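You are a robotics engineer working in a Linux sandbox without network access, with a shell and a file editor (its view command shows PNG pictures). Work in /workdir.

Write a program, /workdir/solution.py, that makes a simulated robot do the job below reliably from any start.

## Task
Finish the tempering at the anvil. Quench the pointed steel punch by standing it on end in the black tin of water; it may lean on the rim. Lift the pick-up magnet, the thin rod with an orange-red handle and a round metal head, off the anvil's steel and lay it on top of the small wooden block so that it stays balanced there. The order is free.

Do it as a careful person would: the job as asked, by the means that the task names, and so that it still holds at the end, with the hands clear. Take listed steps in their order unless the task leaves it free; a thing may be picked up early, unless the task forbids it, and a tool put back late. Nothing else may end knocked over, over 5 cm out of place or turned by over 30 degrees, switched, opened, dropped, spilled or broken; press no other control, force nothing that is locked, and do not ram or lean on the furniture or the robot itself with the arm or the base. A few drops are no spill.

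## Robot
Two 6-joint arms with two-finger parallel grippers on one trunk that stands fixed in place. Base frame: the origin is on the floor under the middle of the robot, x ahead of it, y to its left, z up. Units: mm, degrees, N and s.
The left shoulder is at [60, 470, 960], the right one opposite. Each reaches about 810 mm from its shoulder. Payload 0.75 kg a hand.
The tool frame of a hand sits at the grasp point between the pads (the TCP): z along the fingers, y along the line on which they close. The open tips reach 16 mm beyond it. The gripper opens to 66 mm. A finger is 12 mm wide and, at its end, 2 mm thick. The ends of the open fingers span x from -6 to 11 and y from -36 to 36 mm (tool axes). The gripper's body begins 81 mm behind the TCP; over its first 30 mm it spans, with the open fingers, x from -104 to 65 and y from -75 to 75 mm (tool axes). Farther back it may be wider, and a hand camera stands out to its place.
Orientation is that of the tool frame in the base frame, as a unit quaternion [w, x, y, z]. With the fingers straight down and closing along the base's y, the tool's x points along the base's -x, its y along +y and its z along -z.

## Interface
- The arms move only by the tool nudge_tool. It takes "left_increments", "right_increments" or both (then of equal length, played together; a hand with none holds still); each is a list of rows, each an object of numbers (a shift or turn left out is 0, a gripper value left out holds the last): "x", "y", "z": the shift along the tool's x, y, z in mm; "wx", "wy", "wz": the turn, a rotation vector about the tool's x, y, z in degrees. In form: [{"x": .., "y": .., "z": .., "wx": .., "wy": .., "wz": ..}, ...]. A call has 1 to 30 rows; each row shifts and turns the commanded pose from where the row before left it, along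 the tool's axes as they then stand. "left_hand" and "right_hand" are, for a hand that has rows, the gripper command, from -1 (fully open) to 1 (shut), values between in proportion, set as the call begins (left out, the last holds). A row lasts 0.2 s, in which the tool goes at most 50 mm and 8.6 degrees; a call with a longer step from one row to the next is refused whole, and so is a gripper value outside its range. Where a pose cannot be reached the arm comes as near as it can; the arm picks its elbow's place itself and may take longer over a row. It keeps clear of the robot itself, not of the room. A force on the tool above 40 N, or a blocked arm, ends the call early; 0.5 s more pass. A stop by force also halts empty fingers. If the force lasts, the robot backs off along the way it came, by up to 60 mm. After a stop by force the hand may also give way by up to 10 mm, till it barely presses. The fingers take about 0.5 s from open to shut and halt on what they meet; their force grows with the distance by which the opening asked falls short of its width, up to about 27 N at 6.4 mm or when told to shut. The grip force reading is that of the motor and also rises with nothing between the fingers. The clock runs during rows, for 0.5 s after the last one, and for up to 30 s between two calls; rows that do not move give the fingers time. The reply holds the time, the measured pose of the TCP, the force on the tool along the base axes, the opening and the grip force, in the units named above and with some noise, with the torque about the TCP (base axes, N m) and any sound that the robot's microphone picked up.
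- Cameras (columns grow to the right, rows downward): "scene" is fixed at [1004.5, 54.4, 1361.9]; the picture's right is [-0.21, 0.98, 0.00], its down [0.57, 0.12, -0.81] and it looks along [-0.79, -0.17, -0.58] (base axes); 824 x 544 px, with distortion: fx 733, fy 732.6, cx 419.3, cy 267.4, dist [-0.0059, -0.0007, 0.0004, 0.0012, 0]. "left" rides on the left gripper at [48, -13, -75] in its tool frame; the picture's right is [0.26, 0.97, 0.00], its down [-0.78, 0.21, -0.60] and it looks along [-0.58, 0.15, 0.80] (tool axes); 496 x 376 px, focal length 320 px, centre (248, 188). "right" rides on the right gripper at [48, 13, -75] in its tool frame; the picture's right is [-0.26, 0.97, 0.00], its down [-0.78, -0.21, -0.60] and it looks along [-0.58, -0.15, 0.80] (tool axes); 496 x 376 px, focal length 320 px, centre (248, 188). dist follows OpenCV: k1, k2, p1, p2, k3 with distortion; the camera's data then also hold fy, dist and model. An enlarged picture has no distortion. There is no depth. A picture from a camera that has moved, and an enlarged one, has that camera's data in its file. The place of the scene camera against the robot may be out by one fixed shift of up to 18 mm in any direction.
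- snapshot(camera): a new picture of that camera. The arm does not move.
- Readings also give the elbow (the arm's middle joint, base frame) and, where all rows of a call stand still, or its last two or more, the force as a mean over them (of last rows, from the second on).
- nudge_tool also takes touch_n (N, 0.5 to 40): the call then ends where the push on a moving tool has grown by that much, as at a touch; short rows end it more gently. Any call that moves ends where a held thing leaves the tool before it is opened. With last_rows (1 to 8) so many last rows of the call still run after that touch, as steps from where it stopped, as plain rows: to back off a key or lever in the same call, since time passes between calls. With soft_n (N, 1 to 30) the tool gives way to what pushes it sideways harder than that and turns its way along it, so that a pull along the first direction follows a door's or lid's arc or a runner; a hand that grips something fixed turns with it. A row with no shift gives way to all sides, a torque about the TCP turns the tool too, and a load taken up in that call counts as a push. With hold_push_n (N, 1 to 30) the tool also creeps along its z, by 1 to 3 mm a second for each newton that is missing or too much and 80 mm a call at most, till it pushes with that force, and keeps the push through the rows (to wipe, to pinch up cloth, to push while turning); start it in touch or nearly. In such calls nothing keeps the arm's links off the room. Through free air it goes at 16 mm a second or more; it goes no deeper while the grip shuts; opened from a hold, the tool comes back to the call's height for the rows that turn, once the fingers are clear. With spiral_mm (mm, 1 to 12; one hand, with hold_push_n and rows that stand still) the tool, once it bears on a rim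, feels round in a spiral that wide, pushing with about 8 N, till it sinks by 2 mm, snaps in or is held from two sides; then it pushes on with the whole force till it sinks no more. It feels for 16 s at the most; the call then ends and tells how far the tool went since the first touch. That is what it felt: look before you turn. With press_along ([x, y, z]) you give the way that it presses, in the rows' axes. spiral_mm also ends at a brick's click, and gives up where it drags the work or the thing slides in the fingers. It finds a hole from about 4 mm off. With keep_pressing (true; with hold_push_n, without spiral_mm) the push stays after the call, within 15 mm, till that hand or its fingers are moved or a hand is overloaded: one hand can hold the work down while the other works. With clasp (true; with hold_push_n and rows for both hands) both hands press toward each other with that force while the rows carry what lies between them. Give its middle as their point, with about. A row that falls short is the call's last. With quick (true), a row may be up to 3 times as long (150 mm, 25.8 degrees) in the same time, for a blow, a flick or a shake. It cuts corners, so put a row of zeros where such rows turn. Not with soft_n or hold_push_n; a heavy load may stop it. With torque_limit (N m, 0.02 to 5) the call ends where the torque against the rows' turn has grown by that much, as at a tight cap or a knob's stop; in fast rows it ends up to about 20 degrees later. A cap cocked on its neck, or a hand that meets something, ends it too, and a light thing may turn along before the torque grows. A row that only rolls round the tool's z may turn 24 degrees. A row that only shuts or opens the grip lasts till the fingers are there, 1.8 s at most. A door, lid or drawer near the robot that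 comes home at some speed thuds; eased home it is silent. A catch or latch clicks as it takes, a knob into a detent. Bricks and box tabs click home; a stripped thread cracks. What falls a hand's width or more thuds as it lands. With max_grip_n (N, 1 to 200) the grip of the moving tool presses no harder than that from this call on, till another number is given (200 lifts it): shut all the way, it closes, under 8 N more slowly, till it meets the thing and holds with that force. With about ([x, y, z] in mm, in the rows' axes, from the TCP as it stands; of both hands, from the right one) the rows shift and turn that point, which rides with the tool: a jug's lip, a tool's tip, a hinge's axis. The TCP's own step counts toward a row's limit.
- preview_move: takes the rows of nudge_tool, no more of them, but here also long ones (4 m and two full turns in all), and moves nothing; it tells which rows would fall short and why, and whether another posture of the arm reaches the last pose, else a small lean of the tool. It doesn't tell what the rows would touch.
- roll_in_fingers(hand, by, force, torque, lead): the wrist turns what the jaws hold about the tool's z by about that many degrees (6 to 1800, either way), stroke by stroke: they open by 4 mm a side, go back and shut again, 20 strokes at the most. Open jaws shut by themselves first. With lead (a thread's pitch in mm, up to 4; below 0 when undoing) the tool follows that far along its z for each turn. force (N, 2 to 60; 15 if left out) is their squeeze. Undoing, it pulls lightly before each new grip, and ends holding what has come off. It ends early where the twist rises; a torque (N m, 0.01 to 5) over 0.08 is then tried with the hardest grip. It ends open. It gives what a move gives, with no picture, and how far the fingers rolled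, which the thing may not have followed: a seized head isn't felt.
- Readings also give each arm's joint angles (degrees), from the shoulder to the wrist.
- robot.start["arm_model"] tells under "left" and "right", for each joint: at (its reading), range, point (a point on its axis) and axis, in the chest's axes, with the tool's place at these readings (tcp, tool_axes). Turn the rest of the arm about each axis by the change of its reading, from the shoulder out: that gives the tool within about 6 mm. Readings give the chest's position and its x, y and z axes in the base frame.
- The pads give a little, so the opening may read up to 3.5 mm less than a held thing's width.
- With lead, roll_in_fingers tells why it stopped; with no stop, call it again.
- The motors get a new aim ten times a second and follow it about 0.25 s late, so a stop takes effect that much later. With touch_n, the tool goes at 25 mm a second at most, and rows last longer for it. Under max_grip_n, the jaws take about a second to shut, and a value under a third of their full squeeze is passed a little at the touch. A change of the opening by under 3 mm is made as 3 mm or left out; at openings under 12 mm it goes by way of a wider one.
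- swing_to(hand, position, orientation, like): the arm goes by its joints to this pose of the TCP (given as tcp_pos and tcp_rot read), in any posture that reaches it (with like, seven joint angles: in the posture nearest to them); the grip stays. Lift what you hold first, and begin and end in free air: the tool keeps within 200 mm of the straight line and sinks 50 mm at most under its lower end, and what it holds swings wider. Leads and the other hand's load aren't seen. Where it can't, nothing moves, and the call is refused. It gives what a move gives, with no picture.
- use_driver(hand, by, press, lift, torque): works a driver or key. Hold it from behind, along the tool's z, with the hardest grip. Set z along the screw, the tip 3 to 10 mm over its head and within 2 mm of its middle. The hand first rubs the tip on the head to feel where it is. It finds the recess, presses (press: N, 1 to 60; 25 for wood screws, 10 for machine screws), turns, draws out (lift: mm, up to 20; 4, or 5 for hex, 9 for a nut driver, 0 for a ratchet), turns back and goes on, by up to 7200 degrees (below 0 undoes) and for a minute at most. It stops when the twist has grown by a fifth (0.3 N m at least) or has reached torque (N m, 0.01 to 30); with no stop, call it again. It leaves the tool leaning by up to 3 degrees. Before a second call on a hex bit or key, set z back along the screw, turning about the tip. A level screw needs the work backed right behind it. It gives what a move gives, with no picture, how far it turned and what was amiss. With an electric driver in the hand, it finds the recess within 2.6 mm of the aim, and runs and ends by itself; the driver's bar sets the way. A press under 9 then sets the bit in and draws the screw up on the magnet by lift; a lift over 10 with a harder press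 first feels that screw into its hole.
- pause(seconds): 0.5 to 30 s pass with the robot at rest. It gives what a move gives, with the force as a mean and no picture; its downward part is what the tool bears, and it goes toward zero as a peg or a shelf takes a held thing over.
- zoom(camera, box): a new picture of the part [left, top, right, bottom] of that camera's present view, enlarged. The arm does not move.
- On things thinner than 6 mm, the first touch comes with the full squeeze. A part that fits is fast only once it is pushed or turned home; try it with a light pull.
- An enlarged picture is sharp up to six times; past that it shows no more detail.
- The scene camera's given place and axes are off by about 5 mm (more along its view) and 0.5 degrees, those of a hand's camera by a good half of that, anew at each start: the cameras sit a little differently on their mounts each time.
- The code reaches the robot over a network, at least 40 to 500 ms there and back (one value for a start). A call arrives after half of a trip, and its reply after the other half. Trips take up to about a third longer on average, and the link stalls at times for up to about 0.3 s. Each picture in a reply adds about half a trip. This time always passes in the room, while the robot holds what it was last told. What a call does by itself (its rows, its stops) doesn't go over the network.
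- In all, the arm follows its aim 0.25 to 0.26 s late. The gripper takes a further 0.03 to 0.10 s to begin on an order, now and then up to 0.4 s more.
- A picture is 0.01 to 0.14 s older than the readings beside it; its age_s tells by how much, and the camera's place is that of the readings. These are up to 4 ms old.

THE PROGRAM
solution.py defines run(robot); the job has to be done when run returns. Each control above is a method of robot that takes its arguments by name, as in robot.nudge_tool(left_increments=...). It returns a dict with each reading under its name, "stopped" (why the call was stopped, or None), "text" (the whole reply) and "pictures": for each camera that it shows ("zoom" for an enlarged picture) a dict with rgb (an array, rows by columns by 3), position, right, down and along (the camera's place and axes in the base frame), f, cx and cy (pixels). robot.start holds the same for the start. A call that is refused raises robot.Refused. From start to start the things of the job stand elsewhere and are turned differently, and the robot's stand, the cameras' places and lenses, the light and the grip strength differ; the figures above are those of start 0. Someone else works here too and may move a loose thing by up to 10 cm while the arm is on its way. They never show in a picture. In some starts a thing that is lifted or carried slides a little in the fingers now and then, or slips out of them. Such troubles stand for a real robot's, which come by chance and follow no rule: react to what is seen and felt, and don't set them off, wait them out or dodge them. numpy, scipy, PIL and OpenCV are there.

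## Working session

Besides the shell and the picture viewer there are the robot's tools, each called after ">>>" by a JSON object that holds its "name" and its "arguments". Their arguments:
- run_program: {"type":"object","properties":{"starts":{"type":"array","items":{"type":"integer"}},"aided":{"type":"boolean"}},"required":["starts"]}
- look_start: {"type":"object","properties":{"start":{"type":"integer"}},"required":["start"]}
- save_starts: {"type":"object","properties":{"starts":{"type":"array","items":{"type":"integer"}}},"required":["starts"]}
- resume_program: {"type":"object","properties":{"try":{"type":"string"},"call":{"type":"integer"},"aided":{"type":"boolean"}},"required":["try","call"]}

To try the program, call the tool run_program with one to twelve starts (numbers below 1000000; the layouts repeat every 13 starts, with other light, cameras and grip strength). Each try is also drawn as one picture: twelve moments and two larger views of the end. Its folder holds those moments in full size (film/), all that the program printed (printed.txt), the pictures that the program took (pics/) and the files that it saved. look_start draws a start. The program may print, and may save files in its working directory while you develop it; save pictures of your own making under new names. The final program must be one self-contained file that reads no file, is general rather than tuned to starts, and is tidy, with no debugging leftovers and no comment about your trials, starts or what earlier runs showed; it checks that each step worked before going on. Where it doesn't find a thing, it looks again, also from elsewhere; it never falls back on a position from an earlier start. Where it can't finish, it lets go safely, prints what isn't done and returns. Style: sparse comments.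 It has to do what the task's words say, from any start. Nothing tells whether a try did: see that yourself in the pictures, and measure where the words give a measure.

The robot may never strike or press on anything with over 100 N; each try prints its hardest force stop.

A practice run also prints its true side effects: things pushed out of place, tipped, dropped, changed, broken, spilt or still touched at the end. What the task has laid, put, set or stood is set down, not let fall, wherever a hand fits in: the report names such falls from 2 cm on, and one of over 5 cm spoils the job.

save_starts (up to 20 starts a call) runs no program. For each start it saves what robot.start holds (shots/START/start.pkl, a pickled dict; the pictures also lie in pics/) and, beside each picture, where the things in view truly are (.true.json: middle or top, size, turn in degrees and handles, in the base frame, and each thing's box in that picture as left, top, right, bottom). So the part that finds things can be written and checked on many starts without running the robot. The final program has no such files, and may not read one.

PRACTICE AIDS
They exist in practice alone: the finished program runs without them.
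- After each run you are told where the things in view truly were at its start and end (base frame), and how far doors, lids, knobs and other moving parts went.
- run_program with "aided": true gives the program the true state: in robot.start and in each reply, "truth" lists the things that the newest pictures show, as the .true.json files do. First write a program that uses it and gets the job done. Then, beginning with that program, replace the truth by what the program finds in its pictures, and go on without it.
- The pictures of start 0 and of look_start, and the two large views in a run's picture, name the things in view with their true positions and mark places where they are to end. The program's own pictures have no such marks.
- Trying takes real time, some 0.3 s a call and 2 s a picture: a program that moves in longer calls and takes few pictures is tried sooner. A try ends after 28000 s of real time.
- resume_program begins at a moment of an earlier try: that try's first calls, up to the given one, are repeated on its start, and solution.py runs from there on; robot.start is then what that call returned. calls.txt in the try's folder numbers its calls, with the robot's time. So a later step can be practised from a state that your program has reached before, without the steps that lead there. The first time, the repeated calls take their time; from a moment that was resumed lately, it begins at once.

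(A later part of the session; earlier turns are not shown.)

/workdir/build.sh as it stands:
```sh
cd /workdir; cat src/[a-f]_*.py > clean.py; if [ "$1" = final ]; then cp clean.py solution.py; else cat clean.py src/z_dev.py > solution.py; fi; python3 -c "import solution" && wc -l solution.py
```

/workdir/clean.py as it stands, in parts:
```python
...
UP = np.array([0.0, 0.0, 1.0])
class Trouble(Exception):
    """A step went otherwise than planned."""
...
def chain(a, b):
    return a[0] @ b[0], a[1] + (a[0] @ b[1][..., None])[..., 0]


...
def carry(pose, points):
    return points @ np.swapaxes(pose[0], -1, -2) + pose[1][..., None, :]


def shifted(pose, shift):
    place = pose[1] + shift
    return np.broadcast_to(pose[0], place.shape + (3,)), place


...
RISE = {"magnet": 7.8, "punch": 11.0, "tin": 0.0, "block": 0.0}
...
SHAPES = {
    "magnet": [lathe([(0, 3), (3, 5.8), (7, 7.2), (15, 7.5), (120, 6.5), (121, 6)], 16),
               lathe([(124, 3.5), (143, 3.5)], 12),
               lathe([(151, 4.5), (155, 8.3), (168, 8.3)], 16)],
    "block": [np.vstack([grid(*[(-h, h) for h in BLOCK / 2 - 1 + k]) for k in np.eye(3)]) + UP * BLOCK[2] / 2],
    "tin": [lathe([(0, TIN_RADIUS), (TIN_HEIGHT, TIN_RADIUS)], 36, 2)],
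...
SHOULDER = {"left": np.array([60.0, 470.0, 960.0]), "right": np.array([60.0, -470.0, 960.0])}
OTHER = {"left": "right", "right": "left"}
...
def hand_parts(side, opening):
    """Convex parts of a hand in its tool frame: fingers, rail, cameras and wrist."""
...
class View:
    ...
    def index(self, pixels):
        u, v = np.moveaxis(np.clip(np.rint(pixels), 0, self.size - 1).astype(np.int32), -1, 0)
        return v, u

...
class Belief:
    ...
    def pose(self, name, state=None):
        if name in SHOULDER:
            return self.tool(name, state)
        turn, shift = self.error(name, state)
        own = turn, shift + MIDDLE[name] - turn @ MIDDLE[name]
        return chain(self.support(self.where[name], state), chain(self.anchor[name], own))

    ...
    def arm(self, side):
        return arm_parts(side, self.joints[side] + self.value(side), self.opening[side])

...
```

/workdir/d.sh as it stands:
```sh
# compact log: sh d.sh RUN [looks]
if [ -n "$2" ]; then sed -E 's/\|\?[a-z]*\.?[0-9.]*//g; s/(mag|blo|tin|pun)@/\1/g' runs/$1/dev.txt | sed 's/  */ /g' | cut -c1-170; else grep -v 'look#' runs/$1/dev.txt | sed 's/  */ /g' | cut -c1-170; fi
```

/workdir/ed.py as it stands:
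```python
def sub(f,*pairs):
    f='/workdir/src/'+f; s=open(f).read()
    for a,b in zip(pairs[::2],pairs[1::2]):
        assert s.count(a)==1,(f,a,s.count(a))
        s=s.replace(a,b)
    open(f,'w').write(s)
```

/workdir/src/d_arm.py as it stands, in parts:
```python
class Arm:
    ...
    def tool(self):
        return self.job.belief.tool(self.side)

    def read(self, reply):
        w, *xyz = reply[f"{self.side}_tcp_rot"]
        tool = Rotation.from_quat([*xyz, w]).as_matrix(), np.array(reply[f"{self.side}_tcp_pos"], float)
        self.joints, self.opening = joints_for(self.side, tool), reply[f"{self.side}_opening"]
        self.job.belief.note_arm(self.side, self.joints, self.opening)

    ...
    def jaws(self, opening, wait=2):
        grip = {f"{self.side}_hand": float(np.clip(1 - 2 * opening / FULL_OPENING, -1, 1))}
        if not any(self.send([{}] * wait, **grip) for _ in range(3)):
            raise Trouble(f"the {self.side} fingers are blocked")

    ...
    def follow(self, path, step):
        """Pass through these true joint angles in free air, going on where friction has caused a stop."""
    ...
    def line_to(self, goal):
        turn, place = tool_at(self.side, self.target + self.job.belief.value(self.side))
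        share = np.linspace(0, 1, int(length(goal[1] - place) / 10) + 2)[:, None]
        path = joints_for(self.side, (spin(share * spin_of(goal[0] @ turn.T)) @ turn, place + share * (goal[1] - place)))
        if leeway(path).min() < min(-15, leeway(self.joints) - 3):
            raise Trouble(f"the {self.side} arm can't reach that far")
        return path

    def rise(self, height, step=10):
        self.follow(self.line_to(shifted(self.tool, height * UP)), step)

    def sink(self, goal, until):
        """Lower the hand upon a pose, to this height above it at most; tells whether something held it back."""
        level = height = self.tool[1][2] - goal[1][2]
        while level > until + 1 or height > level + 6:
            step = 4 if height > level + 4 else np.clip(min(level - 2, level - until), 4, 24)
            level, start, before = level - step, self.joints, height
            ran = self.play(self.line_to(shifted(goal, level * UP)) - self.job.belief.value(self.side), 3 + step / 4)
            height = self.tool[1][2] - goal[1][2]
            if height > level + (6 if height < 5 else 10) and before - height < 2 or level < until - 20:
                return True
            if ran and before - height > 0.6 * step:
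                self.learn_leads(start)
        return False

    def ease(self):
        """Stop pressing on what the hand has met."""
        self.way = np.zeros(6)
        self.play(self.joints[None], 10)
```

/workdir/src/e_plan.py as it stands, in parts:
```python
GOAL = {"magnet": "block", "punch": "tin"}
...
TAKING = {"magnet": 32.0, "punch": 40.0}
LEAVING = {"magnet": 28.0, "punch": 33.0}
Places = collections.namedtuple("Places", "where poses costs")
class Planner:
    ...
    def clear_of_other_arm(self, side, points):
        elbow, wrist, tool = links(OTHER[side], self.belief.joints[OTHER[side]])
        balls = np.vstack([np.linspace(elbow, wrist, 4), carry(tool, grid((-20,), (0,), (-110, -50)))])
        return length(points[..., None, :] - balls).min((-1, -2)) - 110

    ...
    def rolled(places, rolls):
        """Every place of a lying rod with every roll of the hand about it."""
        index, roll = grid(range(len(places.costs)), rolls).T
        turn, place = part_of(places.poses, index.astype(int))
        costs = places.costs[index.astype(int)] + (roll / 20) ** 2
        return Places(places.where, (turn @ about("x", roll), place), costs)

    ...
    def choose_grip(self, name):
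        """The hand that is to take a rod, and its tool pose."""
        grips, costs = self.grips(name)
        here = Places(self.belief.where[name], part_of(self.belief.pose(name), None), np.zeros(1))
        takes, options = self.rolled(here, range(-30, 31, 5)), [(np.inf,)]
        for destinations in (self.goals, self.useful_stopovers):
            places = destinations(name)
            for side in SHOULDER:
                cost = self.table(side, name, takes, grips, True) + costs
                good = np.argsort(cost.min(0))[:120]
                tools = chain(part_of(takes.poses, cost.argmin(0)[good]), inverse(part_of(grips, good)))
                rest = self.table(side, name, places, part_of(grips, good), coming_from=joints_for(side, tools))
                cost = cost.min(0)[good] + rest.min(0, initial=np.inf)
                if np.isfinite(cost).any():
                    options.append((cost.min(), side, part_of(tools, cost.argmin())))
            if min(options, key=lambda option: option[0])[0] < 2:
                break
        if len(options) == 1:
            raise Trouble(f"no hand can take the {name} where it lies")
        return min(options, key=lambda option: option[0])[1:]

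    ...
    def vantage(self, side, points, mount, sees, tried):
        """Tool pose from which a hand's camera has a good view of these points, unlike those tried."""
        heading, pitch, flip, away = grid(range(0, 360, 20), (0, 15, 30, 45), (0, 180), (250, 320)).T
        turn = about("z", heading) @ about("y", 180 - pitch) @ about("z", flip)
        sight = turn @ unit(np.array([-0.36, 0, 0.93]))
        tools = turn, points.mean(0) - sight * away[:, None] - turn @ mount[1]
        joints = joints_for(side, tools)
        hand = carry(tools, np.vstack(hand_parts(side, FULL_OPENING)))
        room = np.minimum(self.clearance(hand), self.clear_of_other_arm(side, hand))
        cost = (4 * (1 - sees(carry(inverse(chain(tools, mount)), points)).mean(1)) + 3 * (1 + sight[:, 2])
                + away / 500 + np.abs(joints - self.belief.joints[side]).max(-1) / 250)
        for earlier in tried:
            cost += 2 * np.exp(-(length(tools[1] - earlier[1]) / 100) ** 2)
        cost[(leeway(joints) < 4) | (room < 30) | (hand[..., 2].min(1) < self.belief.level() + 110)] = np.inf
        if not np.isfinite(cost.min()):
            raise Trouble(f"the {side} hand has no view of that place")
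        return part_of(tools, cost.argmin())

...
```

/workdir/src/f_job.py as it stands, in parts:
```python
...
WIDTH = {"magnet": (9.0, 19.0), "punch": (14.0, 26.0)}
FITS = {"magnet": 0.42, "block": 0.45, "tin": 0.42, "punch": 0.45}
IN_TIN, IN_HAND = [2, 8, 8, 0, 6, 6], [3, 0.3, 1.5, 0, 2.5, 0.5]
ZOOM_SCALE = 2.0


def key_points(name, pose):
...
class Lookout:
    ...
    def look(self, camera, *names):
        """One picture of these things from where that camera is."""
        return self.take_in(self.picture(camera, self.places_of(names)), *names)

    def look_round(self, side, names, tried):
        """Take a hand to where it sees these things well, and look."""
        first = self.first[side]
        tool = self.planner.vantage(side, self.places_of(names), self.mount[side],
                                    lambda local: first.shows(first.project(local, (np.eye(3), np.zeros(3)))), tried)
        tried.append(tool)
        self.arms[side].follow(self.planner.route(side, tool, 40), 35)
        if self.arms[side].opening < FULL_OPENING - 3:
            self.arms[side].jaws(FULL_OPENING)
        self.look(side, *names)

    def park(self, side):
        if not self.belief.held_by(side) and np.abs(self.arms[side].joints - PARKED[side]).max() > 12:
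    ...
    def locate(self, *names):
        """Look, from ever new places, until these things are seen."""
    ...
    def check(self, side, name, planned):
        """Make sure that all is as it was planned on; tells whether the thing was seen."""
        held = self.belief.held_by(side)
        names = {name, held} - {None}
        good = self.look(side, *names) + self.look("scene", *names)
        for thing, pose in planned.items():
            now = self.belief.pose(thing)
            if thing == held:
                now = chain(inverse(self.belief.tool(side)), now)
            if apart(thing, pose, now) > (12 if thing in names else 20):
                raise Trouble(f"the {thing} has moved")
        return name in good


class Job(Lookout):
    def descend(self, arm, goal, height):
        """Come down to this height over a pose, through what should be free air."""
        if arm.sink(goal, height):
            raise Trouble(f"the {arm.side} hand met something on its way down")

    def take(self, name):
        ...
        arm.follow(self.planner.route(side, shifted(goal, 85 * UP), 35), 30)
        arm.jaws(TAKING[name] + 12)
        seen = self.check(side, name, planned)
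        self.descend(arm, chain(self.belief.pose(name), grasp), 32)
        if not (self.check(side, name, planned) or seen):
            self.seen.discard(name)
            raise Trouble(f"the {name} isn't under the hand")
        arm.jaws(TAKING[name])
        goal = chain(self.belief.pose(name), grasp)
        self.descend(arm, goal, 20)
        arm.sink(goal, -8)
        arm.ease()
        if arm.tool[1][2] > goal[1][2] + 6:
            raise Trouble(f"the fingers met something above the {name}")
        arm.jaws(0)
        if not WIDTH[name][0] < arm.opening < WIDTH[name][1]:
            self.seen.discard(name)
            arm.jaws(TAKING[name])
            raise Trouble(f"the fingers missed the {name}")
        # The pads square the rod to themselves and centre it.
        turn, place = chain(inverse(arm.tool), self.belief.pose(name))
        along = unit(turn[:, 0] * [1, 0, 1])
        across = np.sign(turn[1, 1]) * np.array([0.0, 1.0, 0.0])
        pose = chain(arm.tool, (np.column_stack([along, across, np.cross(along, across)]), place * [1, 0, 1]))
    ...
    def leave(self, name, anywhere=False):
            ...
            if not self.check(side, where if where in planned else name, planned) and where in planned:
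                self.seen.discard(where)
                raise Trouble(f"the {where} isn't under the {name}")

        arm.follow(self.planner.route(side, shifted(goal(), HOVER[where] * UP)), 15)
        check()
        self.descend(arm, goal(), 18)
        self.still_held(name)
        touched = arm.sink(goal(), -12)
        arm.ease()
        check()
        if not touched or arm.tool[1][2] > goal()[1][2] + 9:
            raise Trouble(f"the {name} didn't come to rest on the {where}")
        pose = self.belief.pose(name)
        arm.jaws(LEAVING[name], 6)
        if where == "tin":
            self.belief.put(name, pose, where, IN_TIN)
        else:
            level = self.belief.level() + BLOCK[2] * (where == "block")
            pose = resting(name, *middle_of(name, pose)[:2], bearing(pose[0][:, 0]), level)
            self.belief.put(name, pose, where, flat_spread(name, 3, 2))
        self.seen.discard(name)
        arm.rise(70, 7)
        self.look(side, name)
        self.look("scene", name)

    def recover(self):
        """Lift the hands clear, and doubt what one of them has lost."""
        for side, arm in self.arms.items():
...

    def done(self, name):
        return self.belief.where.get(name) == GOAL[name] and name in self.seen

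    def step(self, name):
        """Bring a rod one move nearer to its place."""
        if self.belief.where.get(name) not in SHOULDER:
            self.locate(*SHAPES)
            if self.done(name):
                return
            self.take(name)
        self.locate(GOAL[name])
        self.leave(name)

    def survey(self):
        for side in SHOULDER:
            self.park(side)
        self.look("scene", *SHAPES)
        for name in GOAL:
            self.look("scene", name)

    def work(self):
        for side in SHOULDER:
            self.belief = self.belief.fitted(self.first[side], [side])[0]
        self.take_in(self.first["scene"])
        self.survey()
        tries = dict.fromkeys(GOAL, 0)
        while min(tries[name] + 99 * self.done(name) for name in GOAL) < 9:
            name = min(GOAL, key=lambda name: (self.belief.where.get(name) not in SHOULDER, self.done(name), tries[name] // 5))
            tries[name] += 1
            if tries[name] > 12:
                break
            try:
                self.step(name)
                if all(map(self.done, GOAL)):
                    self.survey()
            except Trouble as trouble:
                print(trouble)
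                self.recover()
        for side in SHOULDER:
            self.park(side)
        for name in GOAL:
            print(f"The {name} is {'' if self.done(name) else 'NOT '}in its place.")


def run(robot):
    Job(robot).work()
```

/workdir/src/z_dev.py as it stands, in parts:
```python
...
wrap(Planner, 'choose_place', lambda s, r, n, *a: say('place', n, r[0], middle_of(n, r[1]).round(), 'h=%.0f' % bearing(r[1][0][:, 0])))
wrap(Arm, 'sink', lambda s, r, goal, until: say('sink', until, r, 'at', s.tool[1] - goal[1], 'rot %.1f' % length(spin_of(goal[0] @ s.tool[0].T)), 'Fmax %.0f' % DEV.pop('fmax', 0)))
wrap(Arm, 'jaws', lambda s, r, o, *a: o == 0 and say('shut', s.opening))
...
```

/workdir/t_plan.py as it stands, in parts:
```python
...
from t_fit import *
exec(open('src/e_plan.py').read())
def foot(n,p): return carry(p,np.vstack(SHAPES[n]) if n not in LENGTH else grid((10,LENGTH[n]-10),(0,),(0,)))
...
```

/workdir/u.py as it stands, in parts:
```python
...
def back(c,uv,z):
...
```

View /workdir/v/ov1.png

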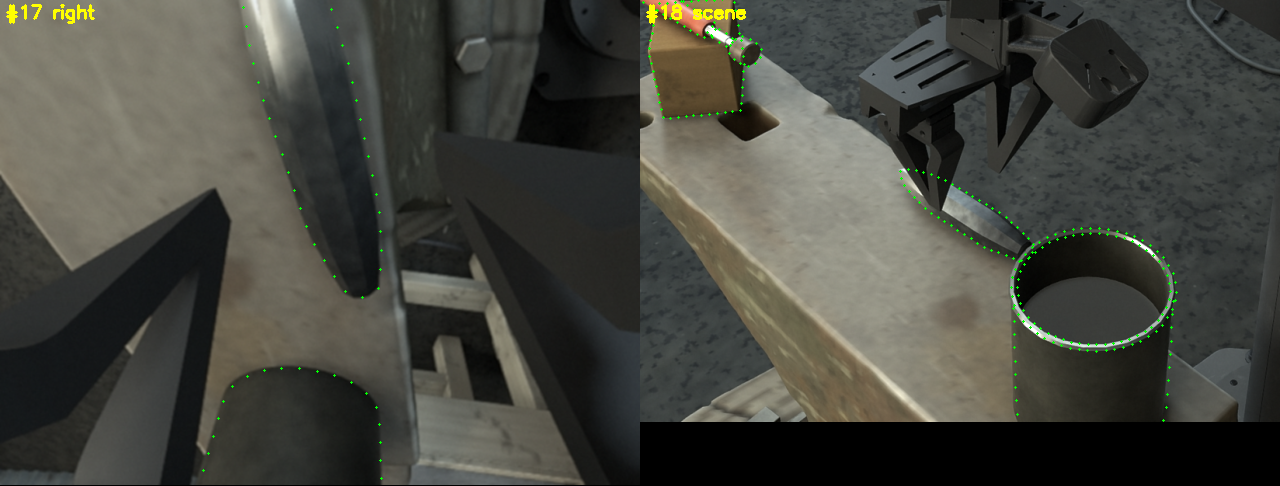

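View /workdir/v/ov.png

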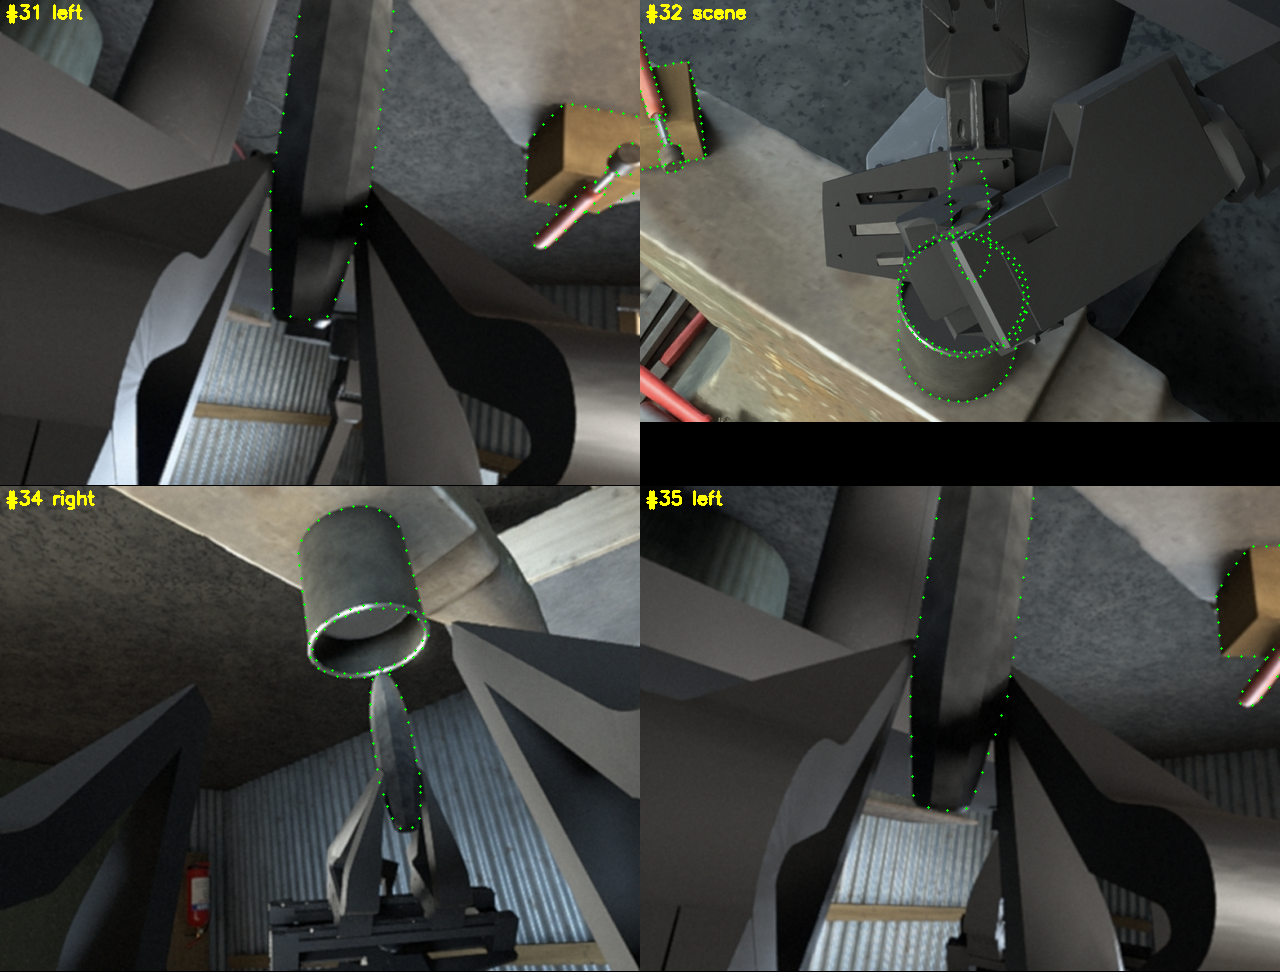

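```bash
cd /workdir; python3 - <<'E'
from ed import sub
sub('d_arm.py',
'''    def sink(self, goal, until):
        """Lower the hand upon a pose, to this height above it at most; tells whether something held it back."""
        level = height = self.tool[1][2] - goal[1][2]
        while level > until + 1 or height > level + 6:
            step = 4 if height > level + 4 else np.clip(min(level - 2, level - until), 4, 24)
            level, start, before = level - step, self.joints, height
''','''    def sink(self, goal, until, slack=0.0):
        """Lower the hand upon a pose, to this height above it; tells whether something held it back."""
        level = height = self.tool[1][2] - goal[1][2]
        while height > until + slack:
            step = 4 if height > level + 4 else np.clip(level - max(until, 0) - 3 * (not slack), 3, 24)
            level, start, before = level - step, self.joints, height
''',
'''    def rise(self, height, step=10):
        self.follow(self.line_to(shifted(self.tool, height * UP)), step)
''','''    def rise(self, height, step=10):
        goal = shifted(self.tool, height * UP)
        self.target = self.joints
        for _ in range(3):
            self.follow(self.line_to(goal), step)
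            if goal[1][2] - self.tool[1][2] < 0.4 * height:
                return
''')
sub('e_plan.py',
'''takes, options = self.rolled(here, range(-30, 31, 5)), [(np.inf,)]''',
'''takes, options = self.rolled(here, range(-ROLL[name], ROLL[name] + 1, 5)), [(np.inf,)]''',
'''LEAVING = {''','''ROLL = {"magnet": 15, "punch": 20}
LEAVING = {''',
'''        for earlier in tried:
''','''        cost += 2 * (self.clear_of_other_arm(side, np.linspace(tools[1], points.mean(0), 8, axis=1)) < -50)
        for earlier in tried:
''')
sub('f_job.py',
'''        self.look(side, *names)

    def park''','''        return self.look(side, *names)

    def park''',
'''        good = self.look(side, *names) + self.look("scene", *names)
''','''        good = self.look(side, *names) + self.look("scene", *names)
        if name not in good and name in self.seen:
            good += self.look_round(OTHER[side], names, [])
''',
'''        if arm.sink(goal, height):''','''        if arm.sink(goal, height, 4):''',
'''        goal = chain(self.belief.pose(name), grasp)
        self.descend(arm, goal, 20)
        arm.sink(goal, -8)
        arm.ease()
        if arm.tool[1][2] > goal[1][2] + 6:
            raise Trouble(f"the fingers met something above the {name}")
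        arm.jaws(0)
        if not''','''        pose = self.belief.pose(name)
        goal = chain(pose, grasp)
        tips = carry(goal, np.vstack(hand_parts(side, TAKING[name])[:2]))[:, 2].min()
        goal = shifted(goal, (pose[1][2] - RISE[name] + 1 - tips) * UP)
        self.descend(arm, goal, 20)
        if arm.sink(goal, TIP_HEIGHT[name]) and arm.tool[1][2] > goal[1][2] + 5:
            raise Trouble(f"the fingers met something above the {name}")
        arm.ease()
        arm.jaws(0)
        if arm.opening > WIDTH[name][1]:
            # A fingertip may be caught on an edge of what bears the rod.
            arm.jaws(TAKING[name])
            arm.rise(3.5, 5)
            arm.jaws(0)
        if not''',
'''FITS = {''','''TIP_HEIGHT = {"magnet": -1.0, "punch": 2.5}
FITS = {''',
'''        touched = arm.sink(goal(), -12)''','''        touched = arm.sink(goal(), -8)''')
s=open('src/f_job.py').read()
a=s.index("        tries = dict.fromkeys(GOAL, 0)"); b=s.index("def run(robot)")
s=s[:a]+'''        tries = collections.Counter()
        while todo := [name for name in GOAL if not self.done(name) and tries[name] < TRIES]:
            name = min(todo, key=lambda name: (not self.in_hand(name), tries[name] // 6))
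            tries[name] += 1
            self.attempt(self.step, name)
            for _ in range(3):
                if tries[name] == TRIES and self.in_hand(name):
                    self.attempt(self.leave, name, True)
            if all(map(self.done, GOAL)):
                self.attempt(self.survey)
        for side in SHOULDER:
            self.attempt(self.park, side)
        for name in GOAL:
            print(f"The {name} is {'' if self.done(name) else 'NOT '}in its place.")


'''+s[b:]
open('src/f_job.py','w').write(s)
sub('f_job.py','''    def done(self, name):''','''    def attempt(self, action, *arguments):
        for action, arguments in ((action, arguments), (self.recover, ())):
            try:
                return action(*arguments)
            except (Trouble, self.robot.Refused) as trouble:
                print(trouble)

    def in_hand(self, name):
        return self.belief.where.get(name) in SHOULDER

    def done(self, name):''',
'''        if self.belief.where.get(name) not in SHOULDER:
            self.locate(*SHAPES)''','''        if not self.in_hand(name):
            self.locate(*SHAPES)''',
'''        self.survey()
        tries''','''        self.attempt(self.survey)
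        tries''',
'''ZOOM_SCALE = 2.0
''','''ZOOM_SCALE = 2.0
TRIES = 14
''')
sub('z_dev.py',"lambda s, r, goal, until: say","lambda s, r, goal, until, *a: say")
E
sh build.sh; python3 t_plan.py 7 8 2 2>&1 | cut -c1-220 | grep -v "^   " | sed 's/  */ /g'
```

```text
1359 solution.py
7 magnet pick L s=118 a=-42 r=0 q=[65 55 42] room=7 -> block [ 513. -110. 788.] h=140 L s=118 a=-42 r=16 q=[63 47 26] room=-3 dq=94 q4=47 top=828
7 punch pick L s=42 a=0 r=-15 q=[64 48 62] room=27 -> anvil [508. 64. 731.] h=15 L s=42 a=0 r=-8 q=[63 48 62] room=13 dq=100 q4=48 top=763
7 punch pick L s=19 a=42 r=-0 q=[60 66 53] room=37 -> tin [497. 201. 785.] h=50 L s=19 a=42 r=0 q=[53 61 86] room=12 dq=92 q4=50 top=930
8 magnet pick L s=89 a=-36 r=5 q=[63 55 45] room=13 -> block [462. -82. 788.] h=150 L s=89 a=-36 r=8 q=[60 49 36] room=-1 dq=106 q4=48 top=828
8 punch pick L s=42 a=0 r=-10 q=[63 48 63] room=18 -> anvil [460. 23. 731.] h=0 L s=42 a=0 r=-8 q=[62 50 62] room=16 dq=101 q4=48 top=762
8 punch pick L s=19 a=42 r=0 q=[55 77 44] room=19 -> tin [447. 162. 785.] h=30 L s=19 a=42 r=0 q=[56 56 95] room=12 dq=96 q4=48 top=935
2 magnet pick R s=94 a=18 r=-5 q=[62 51 53] room=24 -> block [ 494. -261. 788.] h=90 R s=94 a=18 r=-0 q=[35 93 49] room=1 dq=41 q4=51 top=822
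2 punch pick R s=57 a=-6 r=-0 q=[61 53 63] room=58 -> anvil [ 480. -101. 731.] h=-45 R s=57 a=-6 r=0 q=[59 56 66] room=34 dq=46 q4=53 top=762
2 punch pick L s=19 a=42 r=-0 q=[62 62 17] room=55 -> tin [458. 129. 785.] h=50 L s=19 a=42 r=0 q=[51 65 80] room=12 dq=73 q4=56 top=930
```

>>> {"name": "run_program", "arguments": {"starts": [2,5,8,9,10,11,12,20], "aided": true}}

```text
start 2: the program ran to its end; ended at 254 s after 117 calls; force stops 0; side effects: none; picture: runs/013_start2/film.png
truly, at the start (base frame, mm): stout centre punch middle [432.0, -26.0, 731.0], turned -81.0 degrees; old tin middle [461.0, 133.0, 764.0], turned -47.0 degrees; pick-up magnet middle [498.0, -11.0, 728.0], turned 6.0 degrees; timber block middle [494.0, -261.0, 750.0], turned -31.0 degrees; magnet handle middle [505.0, -67.0, 728.0], slid to 85.0 (shut 0.0, open 85.0); magnet inner tube middle [502.0, -39.0, 728.0], slid to 74.0 (shut 0.0, open 74.0); gas forge plug middle [512.0, -505.0, 930.0], turned 90.0 degrees
truly, at the end (base frame, mm): stout centre punch middle [461.0, 129.0, 769.0], turned 52.0 degrees; old tin middle [460.0, 128.0, 764.0], turned -48.0 degrees; pick-up magnet middle [493.0, -236.0, 788.0], turned 10.0 degrees; timber block middle [494.0, -261.0, 750.0], turned -31.0 degrees; gas forge plug middle [512.0, -505.0, 930.0], turned 90.0 degrees; magnet handle middle [503.0, -292.0, 788.0], slid to 85.0 (shut 0.0, open 85.0); magnet inner tube middle [498.0, -264.0, 788.0], slid to 74.0 (shut 0.0, open 74.0); gas forge cord middle [615.0, -531.0, 820.0]
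truly, parts that move: magnet handle slides from 0 (shut) to 85 (open) mm: 85 at the start, 85 to 85 on the way, 85 at the end; magnet inner tube slides from 0 (shut) to 74 (open) mm: 74 at the start, 74 to 74 on the way, 74 at the end
The magnet is in its place.
The punch is in its place.

start 5: the program ran to its end; ended at 293 s after 127 calls; force stops 0; side effects: none; picture: runs/013_start5/film.png
truly, at the start (base frame, mm): stout centre punch middle [445.0, 30.0, 731.0], turned 90.0 degrees; old tin middle [478.0, 177.0, 764.0], turned -66.0 degrees; pick-up magnet middle [498.0, 39.0, 728.0], turned 6.0 degrees; timber block middle [482.0, -110.0, 750.0], turned -131.0 degrees; gas forge plug middle [512.0, -455.0, 930.0], turned 90.0 degrees; magnet handle middle [505.0, -17.0, 728.0], slid to 85.0 (shut 0.0, open 85.0); magnet inner tube middle [502.0, 11.0, 728.0], slid to 74.0 (shut 0.0, open 74.0); gas forge cord middle [615.0, -481.0, 820.0]
truly, at the end (base frame, mm): stout centre punch middle [468.0, 160.0, 779.0], turned 55.0 degrees; old tin middle [478.0, 176.0, 764.0], turned -66.0 degrees; pick-up magnet middle [498.0, -88.0, 788.0], turned -30.0 degrees; timber block middle [482.0, -110.0, 750.0], turned -131.0 degrees; gas forge plug middle [512.0, -455.0, 930.0], turned 90.0 degrees; gas forge cord middle [615.0, -481.0, 820.0]; magnet handle middle [469.0, -138.0, 788.0], slid to 85.0 (shut 0.0, open 85.0)
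truly, parts that move: magnet handle slides from 0 (shut) to 85 (open) mm: 85 at the start, 85 to 85 on the way, 85 at the end; magnet inner tube slides from 0 (shut) to 74 (open) mm: 74 at the start, 74 to 74 on the way, 74 at the end
the magnet has moved
The magnet is in its place.
The punch is in its place.

start 8: the program ran to its end; ended at 519 s after 261 calls; force stops 0; side effects: none; picture: runs/013_start8/film.png
truly, at the start (base frame, mm): stout centre punch middle [445.0, 30.0, 731.0], turned 90.0 degrees; old tin middle [452.0, 165.0, 764.0], turned 67.0 degrees; pick-up magnet middle [498.0, 39.0, 728.0], turned 6.0 degrees; timber block middle [462.0, -82.0, 750.0], turned -73.0 degrees; magnet handle middle [505.0, -17.0, 728.0], slid to 85.0 (shut 0.0, open 85.0)
truly, at the end (base frame, mm): stout centre punch middle [445.0, 30.0, 731.0], turned 90.0 degrees; old tin middle [452.0, 165.0, 764.0], turned 67.0 degrees; pick-up magnet middle [457.0, -62.0, 788.0], turned 20.0 degrees; timber block middle [462.0, -82.0, 750.0], turned -73.0 degrees; gas forge cord middle [615.0, -481.0, 820.0]
truly, parts that move: magnet handle slides from 0 (shut) to 85 (open) mm: 85 at the start, 85 to 85 on the way, 85 at the end; magnet inner tube slides from 0 (shut) to 74 (open) mm: 74 at the start, 74 to 74 on the way, 74 at the end
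the fingers missed the punch
the fingers missed the punch
the fingers missed the punch
the punch has moved
the fingers missed the punch
the punch has moved
the fingers missed the punch
the punch has moved
the fingers missed the punch
the fingers missed the punch
the fingers missed the punch
the fingers missed the punch
the fingers missed the punch
the punch has moved
The magnet is in its place.
The punch is NOT in its place.

start 9: the program ran to its end; ended at 222 s after 114 calls; force stops 0; side effects: none; picture: runs/013_start9/film.png
truly, at the start (base frame, mm): stout centre punch middle [499.0, -49.0, 731.0], turned -94.0 degrees; old tin middle [534.0, 133.0, 764.0], turned -129.0 degrees; pick-up magnet middle [548.0, -11.0, 728.0], turned 6.0 degrees; timber block middle [528.0, -246.0, 750.0], turned 173.0 degrees; magnet inner tube middle [552.0, -39.0, 728.0], slid to 74.0 (shut 0.0, open 74.0); magnet handle middle [555.0, -67.0, 728.0], slid to 85.0 (shut 0.0, open 85.0)
truly, at the end (base frame, mm): stout centre punch middle [531.0, 115.0, 779.0], turned 70.0 degrees; old tin middle [534.0, 132.0, 764.0], turned -129.0 degrees; pick-up magnet middle [545.0, -228.0, 788.0], turned -40.0 degrees; timber block middle [528.0, -246.0, 750.0], turned 173.0 degrees; gas forge plug middle [562.0, -505.0, 930.0], turned 90.0 degrees; magnet handle middle [508.0, -271.0, 788.0], slid to 85.0 (shut 0.0, open 85.0); gas forge cord middle [665.0, -531.0, 820.0]
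truly, parts that move: magnet inner tube slides from 0 (shut) to 74 (open) mm: 74 at the start, 74 to 74 on the way, 74 at the end; magnet handle slides from 0 (shut) to 85 (open) mm: 85 at the start, 85 to 85 on the way, 85 at the end
the punch has moved
The magnet is in its place.
The punch is in its place.

start 10: the program ran to its end; ended at 229 s after 115 calls; force stops 0; side effects: none; picture: runs/013_start10/film.png
truly, at the start (base frame, mm): stout centre punch middle [445.0, 30.0, 731.0], turned 90.0 degrees; old tin middle [482.0, 184.0, 764.0], turned 134.0 degrees; pick-up magnet middle [498.0, 40.0, 728.0], turned 6.0 degrees; timber block middle [534.0, -172.0, 750.0], turned -13.0 degrees; magnet inner tube middle [502.0, 11.0, 728.0], slid to 74.0 (shut 0.0, open 74.0); magnet handle middle [505.0, -17.0, 728.0], slid to 85.0 (shut 0.0, open 85.0)
truly, at the end (base frame, mm): stout centre punch middle [472.0, 169.0, 779.0], turned 53.0 degrees; old tin middle [481.0, 183.0, 764.0], turned 134.0 degrees; pick-up magnet middle [541.0, -147.0, 788.0], turned -10.0 degrees; timber block middle [534.0, -172.0, 750.0], turned -13.0 degrees; gas forge plug middle [512.0, -455.0, 930.0], turned 90.0 degrees; gas forge cord middle [615.0, -480.0, 820.0]; magnet handle middle [531.0, -204.0, 788.0], slid to 85.0 (shut 0.0, open 85.0); magnet inner tube middle [536.0, -176.0, 788.0], slid to 74.0 (shut 0.0, open 74.0)
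truly, parts that move: magnet inner tube slides from 0 (shut) to 74 (open) mm: 74 at the start, 74 to 74 on the way, 74 at the end; magnet handle slides from 0 (shut) to 85 (open) mm: 85 at the start, 85 to 85 on the way, 85 at the end
the punch has moved
The magnet is in its place.
The punch is in its place.

start 11: the program ran to its end; ended at 218 s after 114 calls; force stops 0; side effects: none; picture: runs/013_start11/film.png
truly, at the start (base frame, mm): stout centre punch middle [445.0, -70.0, 731.0], turned 90.0 degrees; old tin middle [495.0, 59.0, 764.0], turned -98.0 degrees; pick-up magnet middle [498.0, -61.0, 728.0], turned 6.0 degrees; timber block middle [492.0, -300.0, 750.0], turned 50.0 degrees; magnet handle middle [505.0, -117.0, 728.0], slid to 85.0 (shut 0.0, open 85.0); gas forge plug middle [512.0, -555.0, 930.0], turned 90.0 degrees
truly, at the end (base frame, mm): stout centre punch middle [510.0, 71.0, 779.0], turned -133.0 degrees; old tin middle [496.0, 60.0, 764.0], turned -98.0 degrees; pick-up magnet middle [505.0, -276.0, 788.0], turned -20.0 degrees; timber block middle [492.0, -300.0, 750.0], turned 50.0 degrees; magnet handle middle [485.0, -330.0, 788.0], slid to 85.0 (shut 0.0, open 85.0)
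truly, parts that move: magnet handle slides from 0 (shut) to 85 (open) mm: 85 at the start, 85 to 85 on the way, 85 at the end; magnet inner tube slides from 0 (shut) to 74 (open) mm: 74 at the start, 74 to 74 on the way, 74 at the end
The magnet is in its place.
The punch is in its place.

start 12: the program ran to its end; ended at 212 s after 123 calls; force stops 0; side effects: none; picture: runs/013_start12/film.png
truly, at the start (base frame, mm): stout centre punch middle [445.0, 30.0, 731.0], turned 90.0 degrees; old tin middle [450.0, 176.0, 764.0], turned 35.0 degrees; pick-up magnet middle [498.0, 39.0, 728.0], turned 6.0 degrees; timber block middle [533.0, -125.0, 750.0], turned 164.0 degrees; magnet handle middle [505.0, -17.0, 728.0], slid to 85.0 (shut 0.0, open 85.0); gas forge plug middle [512.0, -455.0, 930.0], turned 90.0 degrees
truly, at the end (base frame, mm): stout centre punch middle [442.0, 186.0, 769.0], turned -2.0 degrees; old tin middle [440.0, 183.0, 764.0], turned 39.0 degrees; pick-up magnet middle [548.0, -102.0, 788.0], turned -30.0 degrees; timber block middle [533.0, -125.0, 750.0], turned 164.0 degrees; gas forge plug middle [512.0, -455.0, 930.0], turned 90.0 degrees; gas forge cord middle [615.0, -481.0, 820.0]; magnet handle middle [519.0, -151.0, 788.0], slid to 85.0 (shut 0.0, open 85.0)
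truly, parts that move: magnet handle slides from 0 (shut) to 85 (open) mm: 85 at the start, 85 to 85 on the way, 85 at the end; magnet inner tube slides from 0 (shut) to 74 (open) mm: 74 at the start, 74 to 74 on the way, 74 at the end
the magnet has moved
the tin has moved
The magnet is in its place.
The punch is in its place.

start 20: the program ran to its end; ended at 86 s after 47 calls; force stops 0; side effects: none; picture: runs/013_start20/film.png
truly, at the start (base frame, mm): stout centre punch middle [495.0, 69.0, 731.0], turned 101.0 degrees; old tin middle [500.0, 205.0, 764.0], turned 169.0 degrees; pick-up magnet middle [548.0, 39.0, 728.0], turned 6.0 degrees; timber block middle [513.0, -110.0, 750.0], turned 146.0 degrees; magnet handle middle [555.0, -17.0, 728.0], slid to 85.0 (shut 0.0, open 85.0); gas forge plug middle [562.0, -455.0, 930.0], turned 90.0 degrees
truly, at the end (base frame, mm): stout centre punch middle [495.0, 69.0, 731.0], turned 101.0 degrees; old tin middle [500.0, 205.0, 764.0], turned 169.0 degrees; pick-up magnet middle [495.0, -33.0, 728.0], turned -90.0 degrees; timber block middle [513.0, -110.0, 750.0], turned 146.0 degrees; magnet inner tube middle [524.0, -33.0, 728.0], slid to 74.0 (shut 0.0, open 74.0); magnet handle middle [552.0, -33.0, 728.0], slid to 85.0 (shut 0.0, open 85.0); gas forge plug middle [562.0, -455.0, 930.0], turned 90.0 degrees; tapered drift middle [614.0, -110.0, 437.0], turned 8.0 degrees; gas forge cord middle [665.0, -481.0, 820.0]
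truly, parts that move: magnet handle slides from 0 (shut) to 85 (open) mm: 85 at the start, 85 to 85 on the way, 85 at the end; magnet inner tube slides from 0 (shut) to 74 (open) mm: 74 at the start, 74 to 74 on the way, 74 at the end
the punch has moved
there is no free way for the left hand
there is no free way for the left hand
there is no free way for the left hand
there is no free way for the left hand
there is no free way for the right hand
there is no free way for the right hand
there is no free way for the right hand
there is no free way for the right hand
there is no free way for the right hand
there is no free way for the right hand
there is no free way for the left hand
there is no free way for the left hand
there is no free way for the left hand
there is no free way for the left hand
there is no free way for the left hand
there is no free way for the left hand
there is no free way for the right hand
there is no free way for the right hand
there is no free way for the right hand
there is no free way for the right hand
there is no free way for the right hand
there is no free way for the right hand
there is no free way for the left hand
there is no free way for the left hand
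there is no free way for the right hand
there is no free way for the right hand
there is no free way for the left hand
there is no free way for the right hand
The magnet is NOT in its place.
The punch is NOT in its place.
```

```bash
cd /workdir; sh d.sh 013_start8 | sed -n '8,22p'; sh d.sh 013_start8 looks | grep -A6 -m1 "grip punch" ; echo ---20; sh d.sh 013_start20 | head -18; echo ---12;  sh d.sh 013_start12 looks | tail -22
```

```text
 56 sink -8 True at [ 2.4 -2.6 2.2] rot 0.9 Fmax 26
 67 grip punch left s=56 a=0 r=-10 flip=False lee 6
 86 sink 32 False at [-0.2 0.8 31. ] rot 0.3 Fmax 9
 91 sink 20 False at [-0.8 -0. 20.5] rot 0.1 Fmax 8
 95 sink 2.5 False at [ 1.1 -1.1 -0.5] rot 0.2 Fmax 24
 97 shut 0.0
 99 TROUBLE the fingers missed the punch
 108 grip punch left s=56 a=0 r=-10 flip=False lee 6
 125 sink 32 False at [-0.7 -2. 32.8] rot 0.2 Fmax 19
 130 sink 20 False at [ 0.8 -0.5 22.9] rot 0.4 Fmax 7
 135 sink 2.5 False at [ 3.8 -0.3 0.7] rot 0.7 Fmax 23
 137 shut 0.0
 138 TROUBLE the fingers missed the punch
 148 grip punch left s=56 a=0 r=-10 flip=False lee 6
 164 sink 32 False at [-0.8 -1.8 32. ] rot 0.1 Fmax 14
 67 grip punch left s=56 a=0 r=-10 flip=False lee 6
 78 look#15 left pun.26| => magb[0,-11,0] bloa[-1,-9,0] tina[-1,-9,1] puna[166,193,0] lead 0.04
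 78 look#16 scene tin.60 pun.53 => magb[0,-11,0] bloa[-1,-9,0] tina[-1,-9,1] puna[166,193,0] lead 0.04
 86 sink 32 False at [-0.2 0.8 31. ] rot 0.3 Fmax 9
 86 look#17 left pun.27| => magb[0,-11,0] bloa[-1,-9,0] tina[-1,-9,1] puna[166,193,0] lead 0.04
 86 look#18 scene tin.61 pun.53 => magb[0,-11,0] bloa[-1,-9,0] tina[0,-10,1] puna[166,193,-1] lead 0.02
 91 sink 20 False at [-0.8 -0. 20.5] rot 0.1 Fmax 8
---20
 11 grip magnet left s=118 a=-42 r=-0 flip=True lee 1
 23 TROUBLE the punch has moved
 23 grip magnet left s=118 a=-42 r=0 flip=True lee 2
 42 sink 32 False at [-0.6 0.2 31.4] rot 0.2 Fmax 29
 46 sink 20 False at [-0.7 -0.2 20. ] rot 0.1 Fmax 25
 50 sink -1.0 True at [ 1.4 -0.8 0.4] rot 0.4 Fmax 32
 52 shut 13.9
 56 place magnet anvil [518. -30. 728.] h=180
 70 sink 18 False at [-0.4 2.1 19.1] rot 0.7 Fmax 28
 75 sink -8 True at [ 2. -2.1 1.2] rot 0.7 Fmax 29
 85 grip magnet right s=122 a=-42 r=5 flip=False lee 8
 85 TROUBLE there is no free way for the left hand
 85 grip magnet right s=122 a=-42 r=5 flip=False lee 8
 85 TROUBLE there is no free way for the left hand
 85 grip magnet right s=122 a=-42 r=5 flip=False lee 8
 85 TROUBLE there is no free way for the left hand
 85 grip magnet right s=122 a=-42 r=5 flip=False lee 8
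 85 TROUBLE there is no free way for the left hand
---12
 153 look#31 left blo.91 pun.78 => magb[-4,-3,-1] bloa[-1,0,0] tina[-4,1,1] puna[-3,1,0] lead 0.53
 153 look#32 scene mag.62 blo.70 tin.58 pun.62 => magb[-4,-3,-1] bloa[-2,0,0] tina[-4,1,1] puna[-3,1,0] lead 0.57
 159 sink 20 False at [-0.8 -2.1 21.5] rot 0.2 Fmax 20
 161 sink 2.5 False at [-1.6 -0.8 2.4] rot 0.3 Fmax 23
 163 shut 21.7
 167 place punch tin [442. 175. 785.] h=20
 173 look#33 left pun.36| => magb[-4,-3,-1] bloa[-2,0,0] tina[6,-6,1] punl[-4,2,0] lead 0.51
 173 look#34 scene tin.12| => magb[-4,-3,-1] bloa[-1,0,0] tina[-4,0,0] punl[-4,2,0] lead 0.51
 173 TROUBLE the tin has moved
 173 place punch tin [431. 184. 784.] h=-10
 180 look#35 left pun.78 => magb[-4,-3,-1] bloa[-1,0,0] tina[-4,0,0] punl[-3,2,-1] lead 0.51
 180 look#36 scene tin.61 pun.81 => magb[-4,-3,-1] bloa[-2,0,0] tina[-4,1,0] punl[-4,2,1] lead 0.51
 187 sink 18 False at [ 0.1 -0.5 19.2] rot 0.3 Fmax 18
 191 sink -8 True at [ 0.4 -2.1 1.4] rot 0.4 Fmax 14
 193 look#37 left tin.50 pun.62 => magb[-4,-3,-1] bloa[-2,0,0] tina[-4,1,0] punl[-4,1,0] lead 0.51
 193 look#38 scene tin.64 => magb[-4,-3,-1] bloa[-2,0,0] tina[-4,1,0] punl[-4,1,0] lead 0.51
 200 look#39 left tin.56 pun.53 => magb[-4,-4,-1] bloa[-1,0,0] tina[-3,1,0] punt[-4,1,2] lead 0.43
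 200 look#40 scene tin.62 pun.52 => magb[-4,-4,-1] bloa[-1,0,0] tina[-3,1,0] punt[-4,1,2] lead 0.43
 209 look#41 scene mag.80 tin.67 pun.73 => magb[-4,-4,-1] bloa[-1,0,0] tina[-3,1,0] punt[-4,1,2] lead 0.43
 209 look#42 scene mag.79 => magb[-3,-4,-1] bloa[-1,0,0] tina[-3,1,0] punt[-4,1,2] lead 0.43
 209 look#43 scene tin.63 pun.73 => magb[-3,-4,-1] bloa[-1,0,0] tina[-3,1,0] punt[-5,1,2] lead 0.43
 209 calls 124 cpu 46
```

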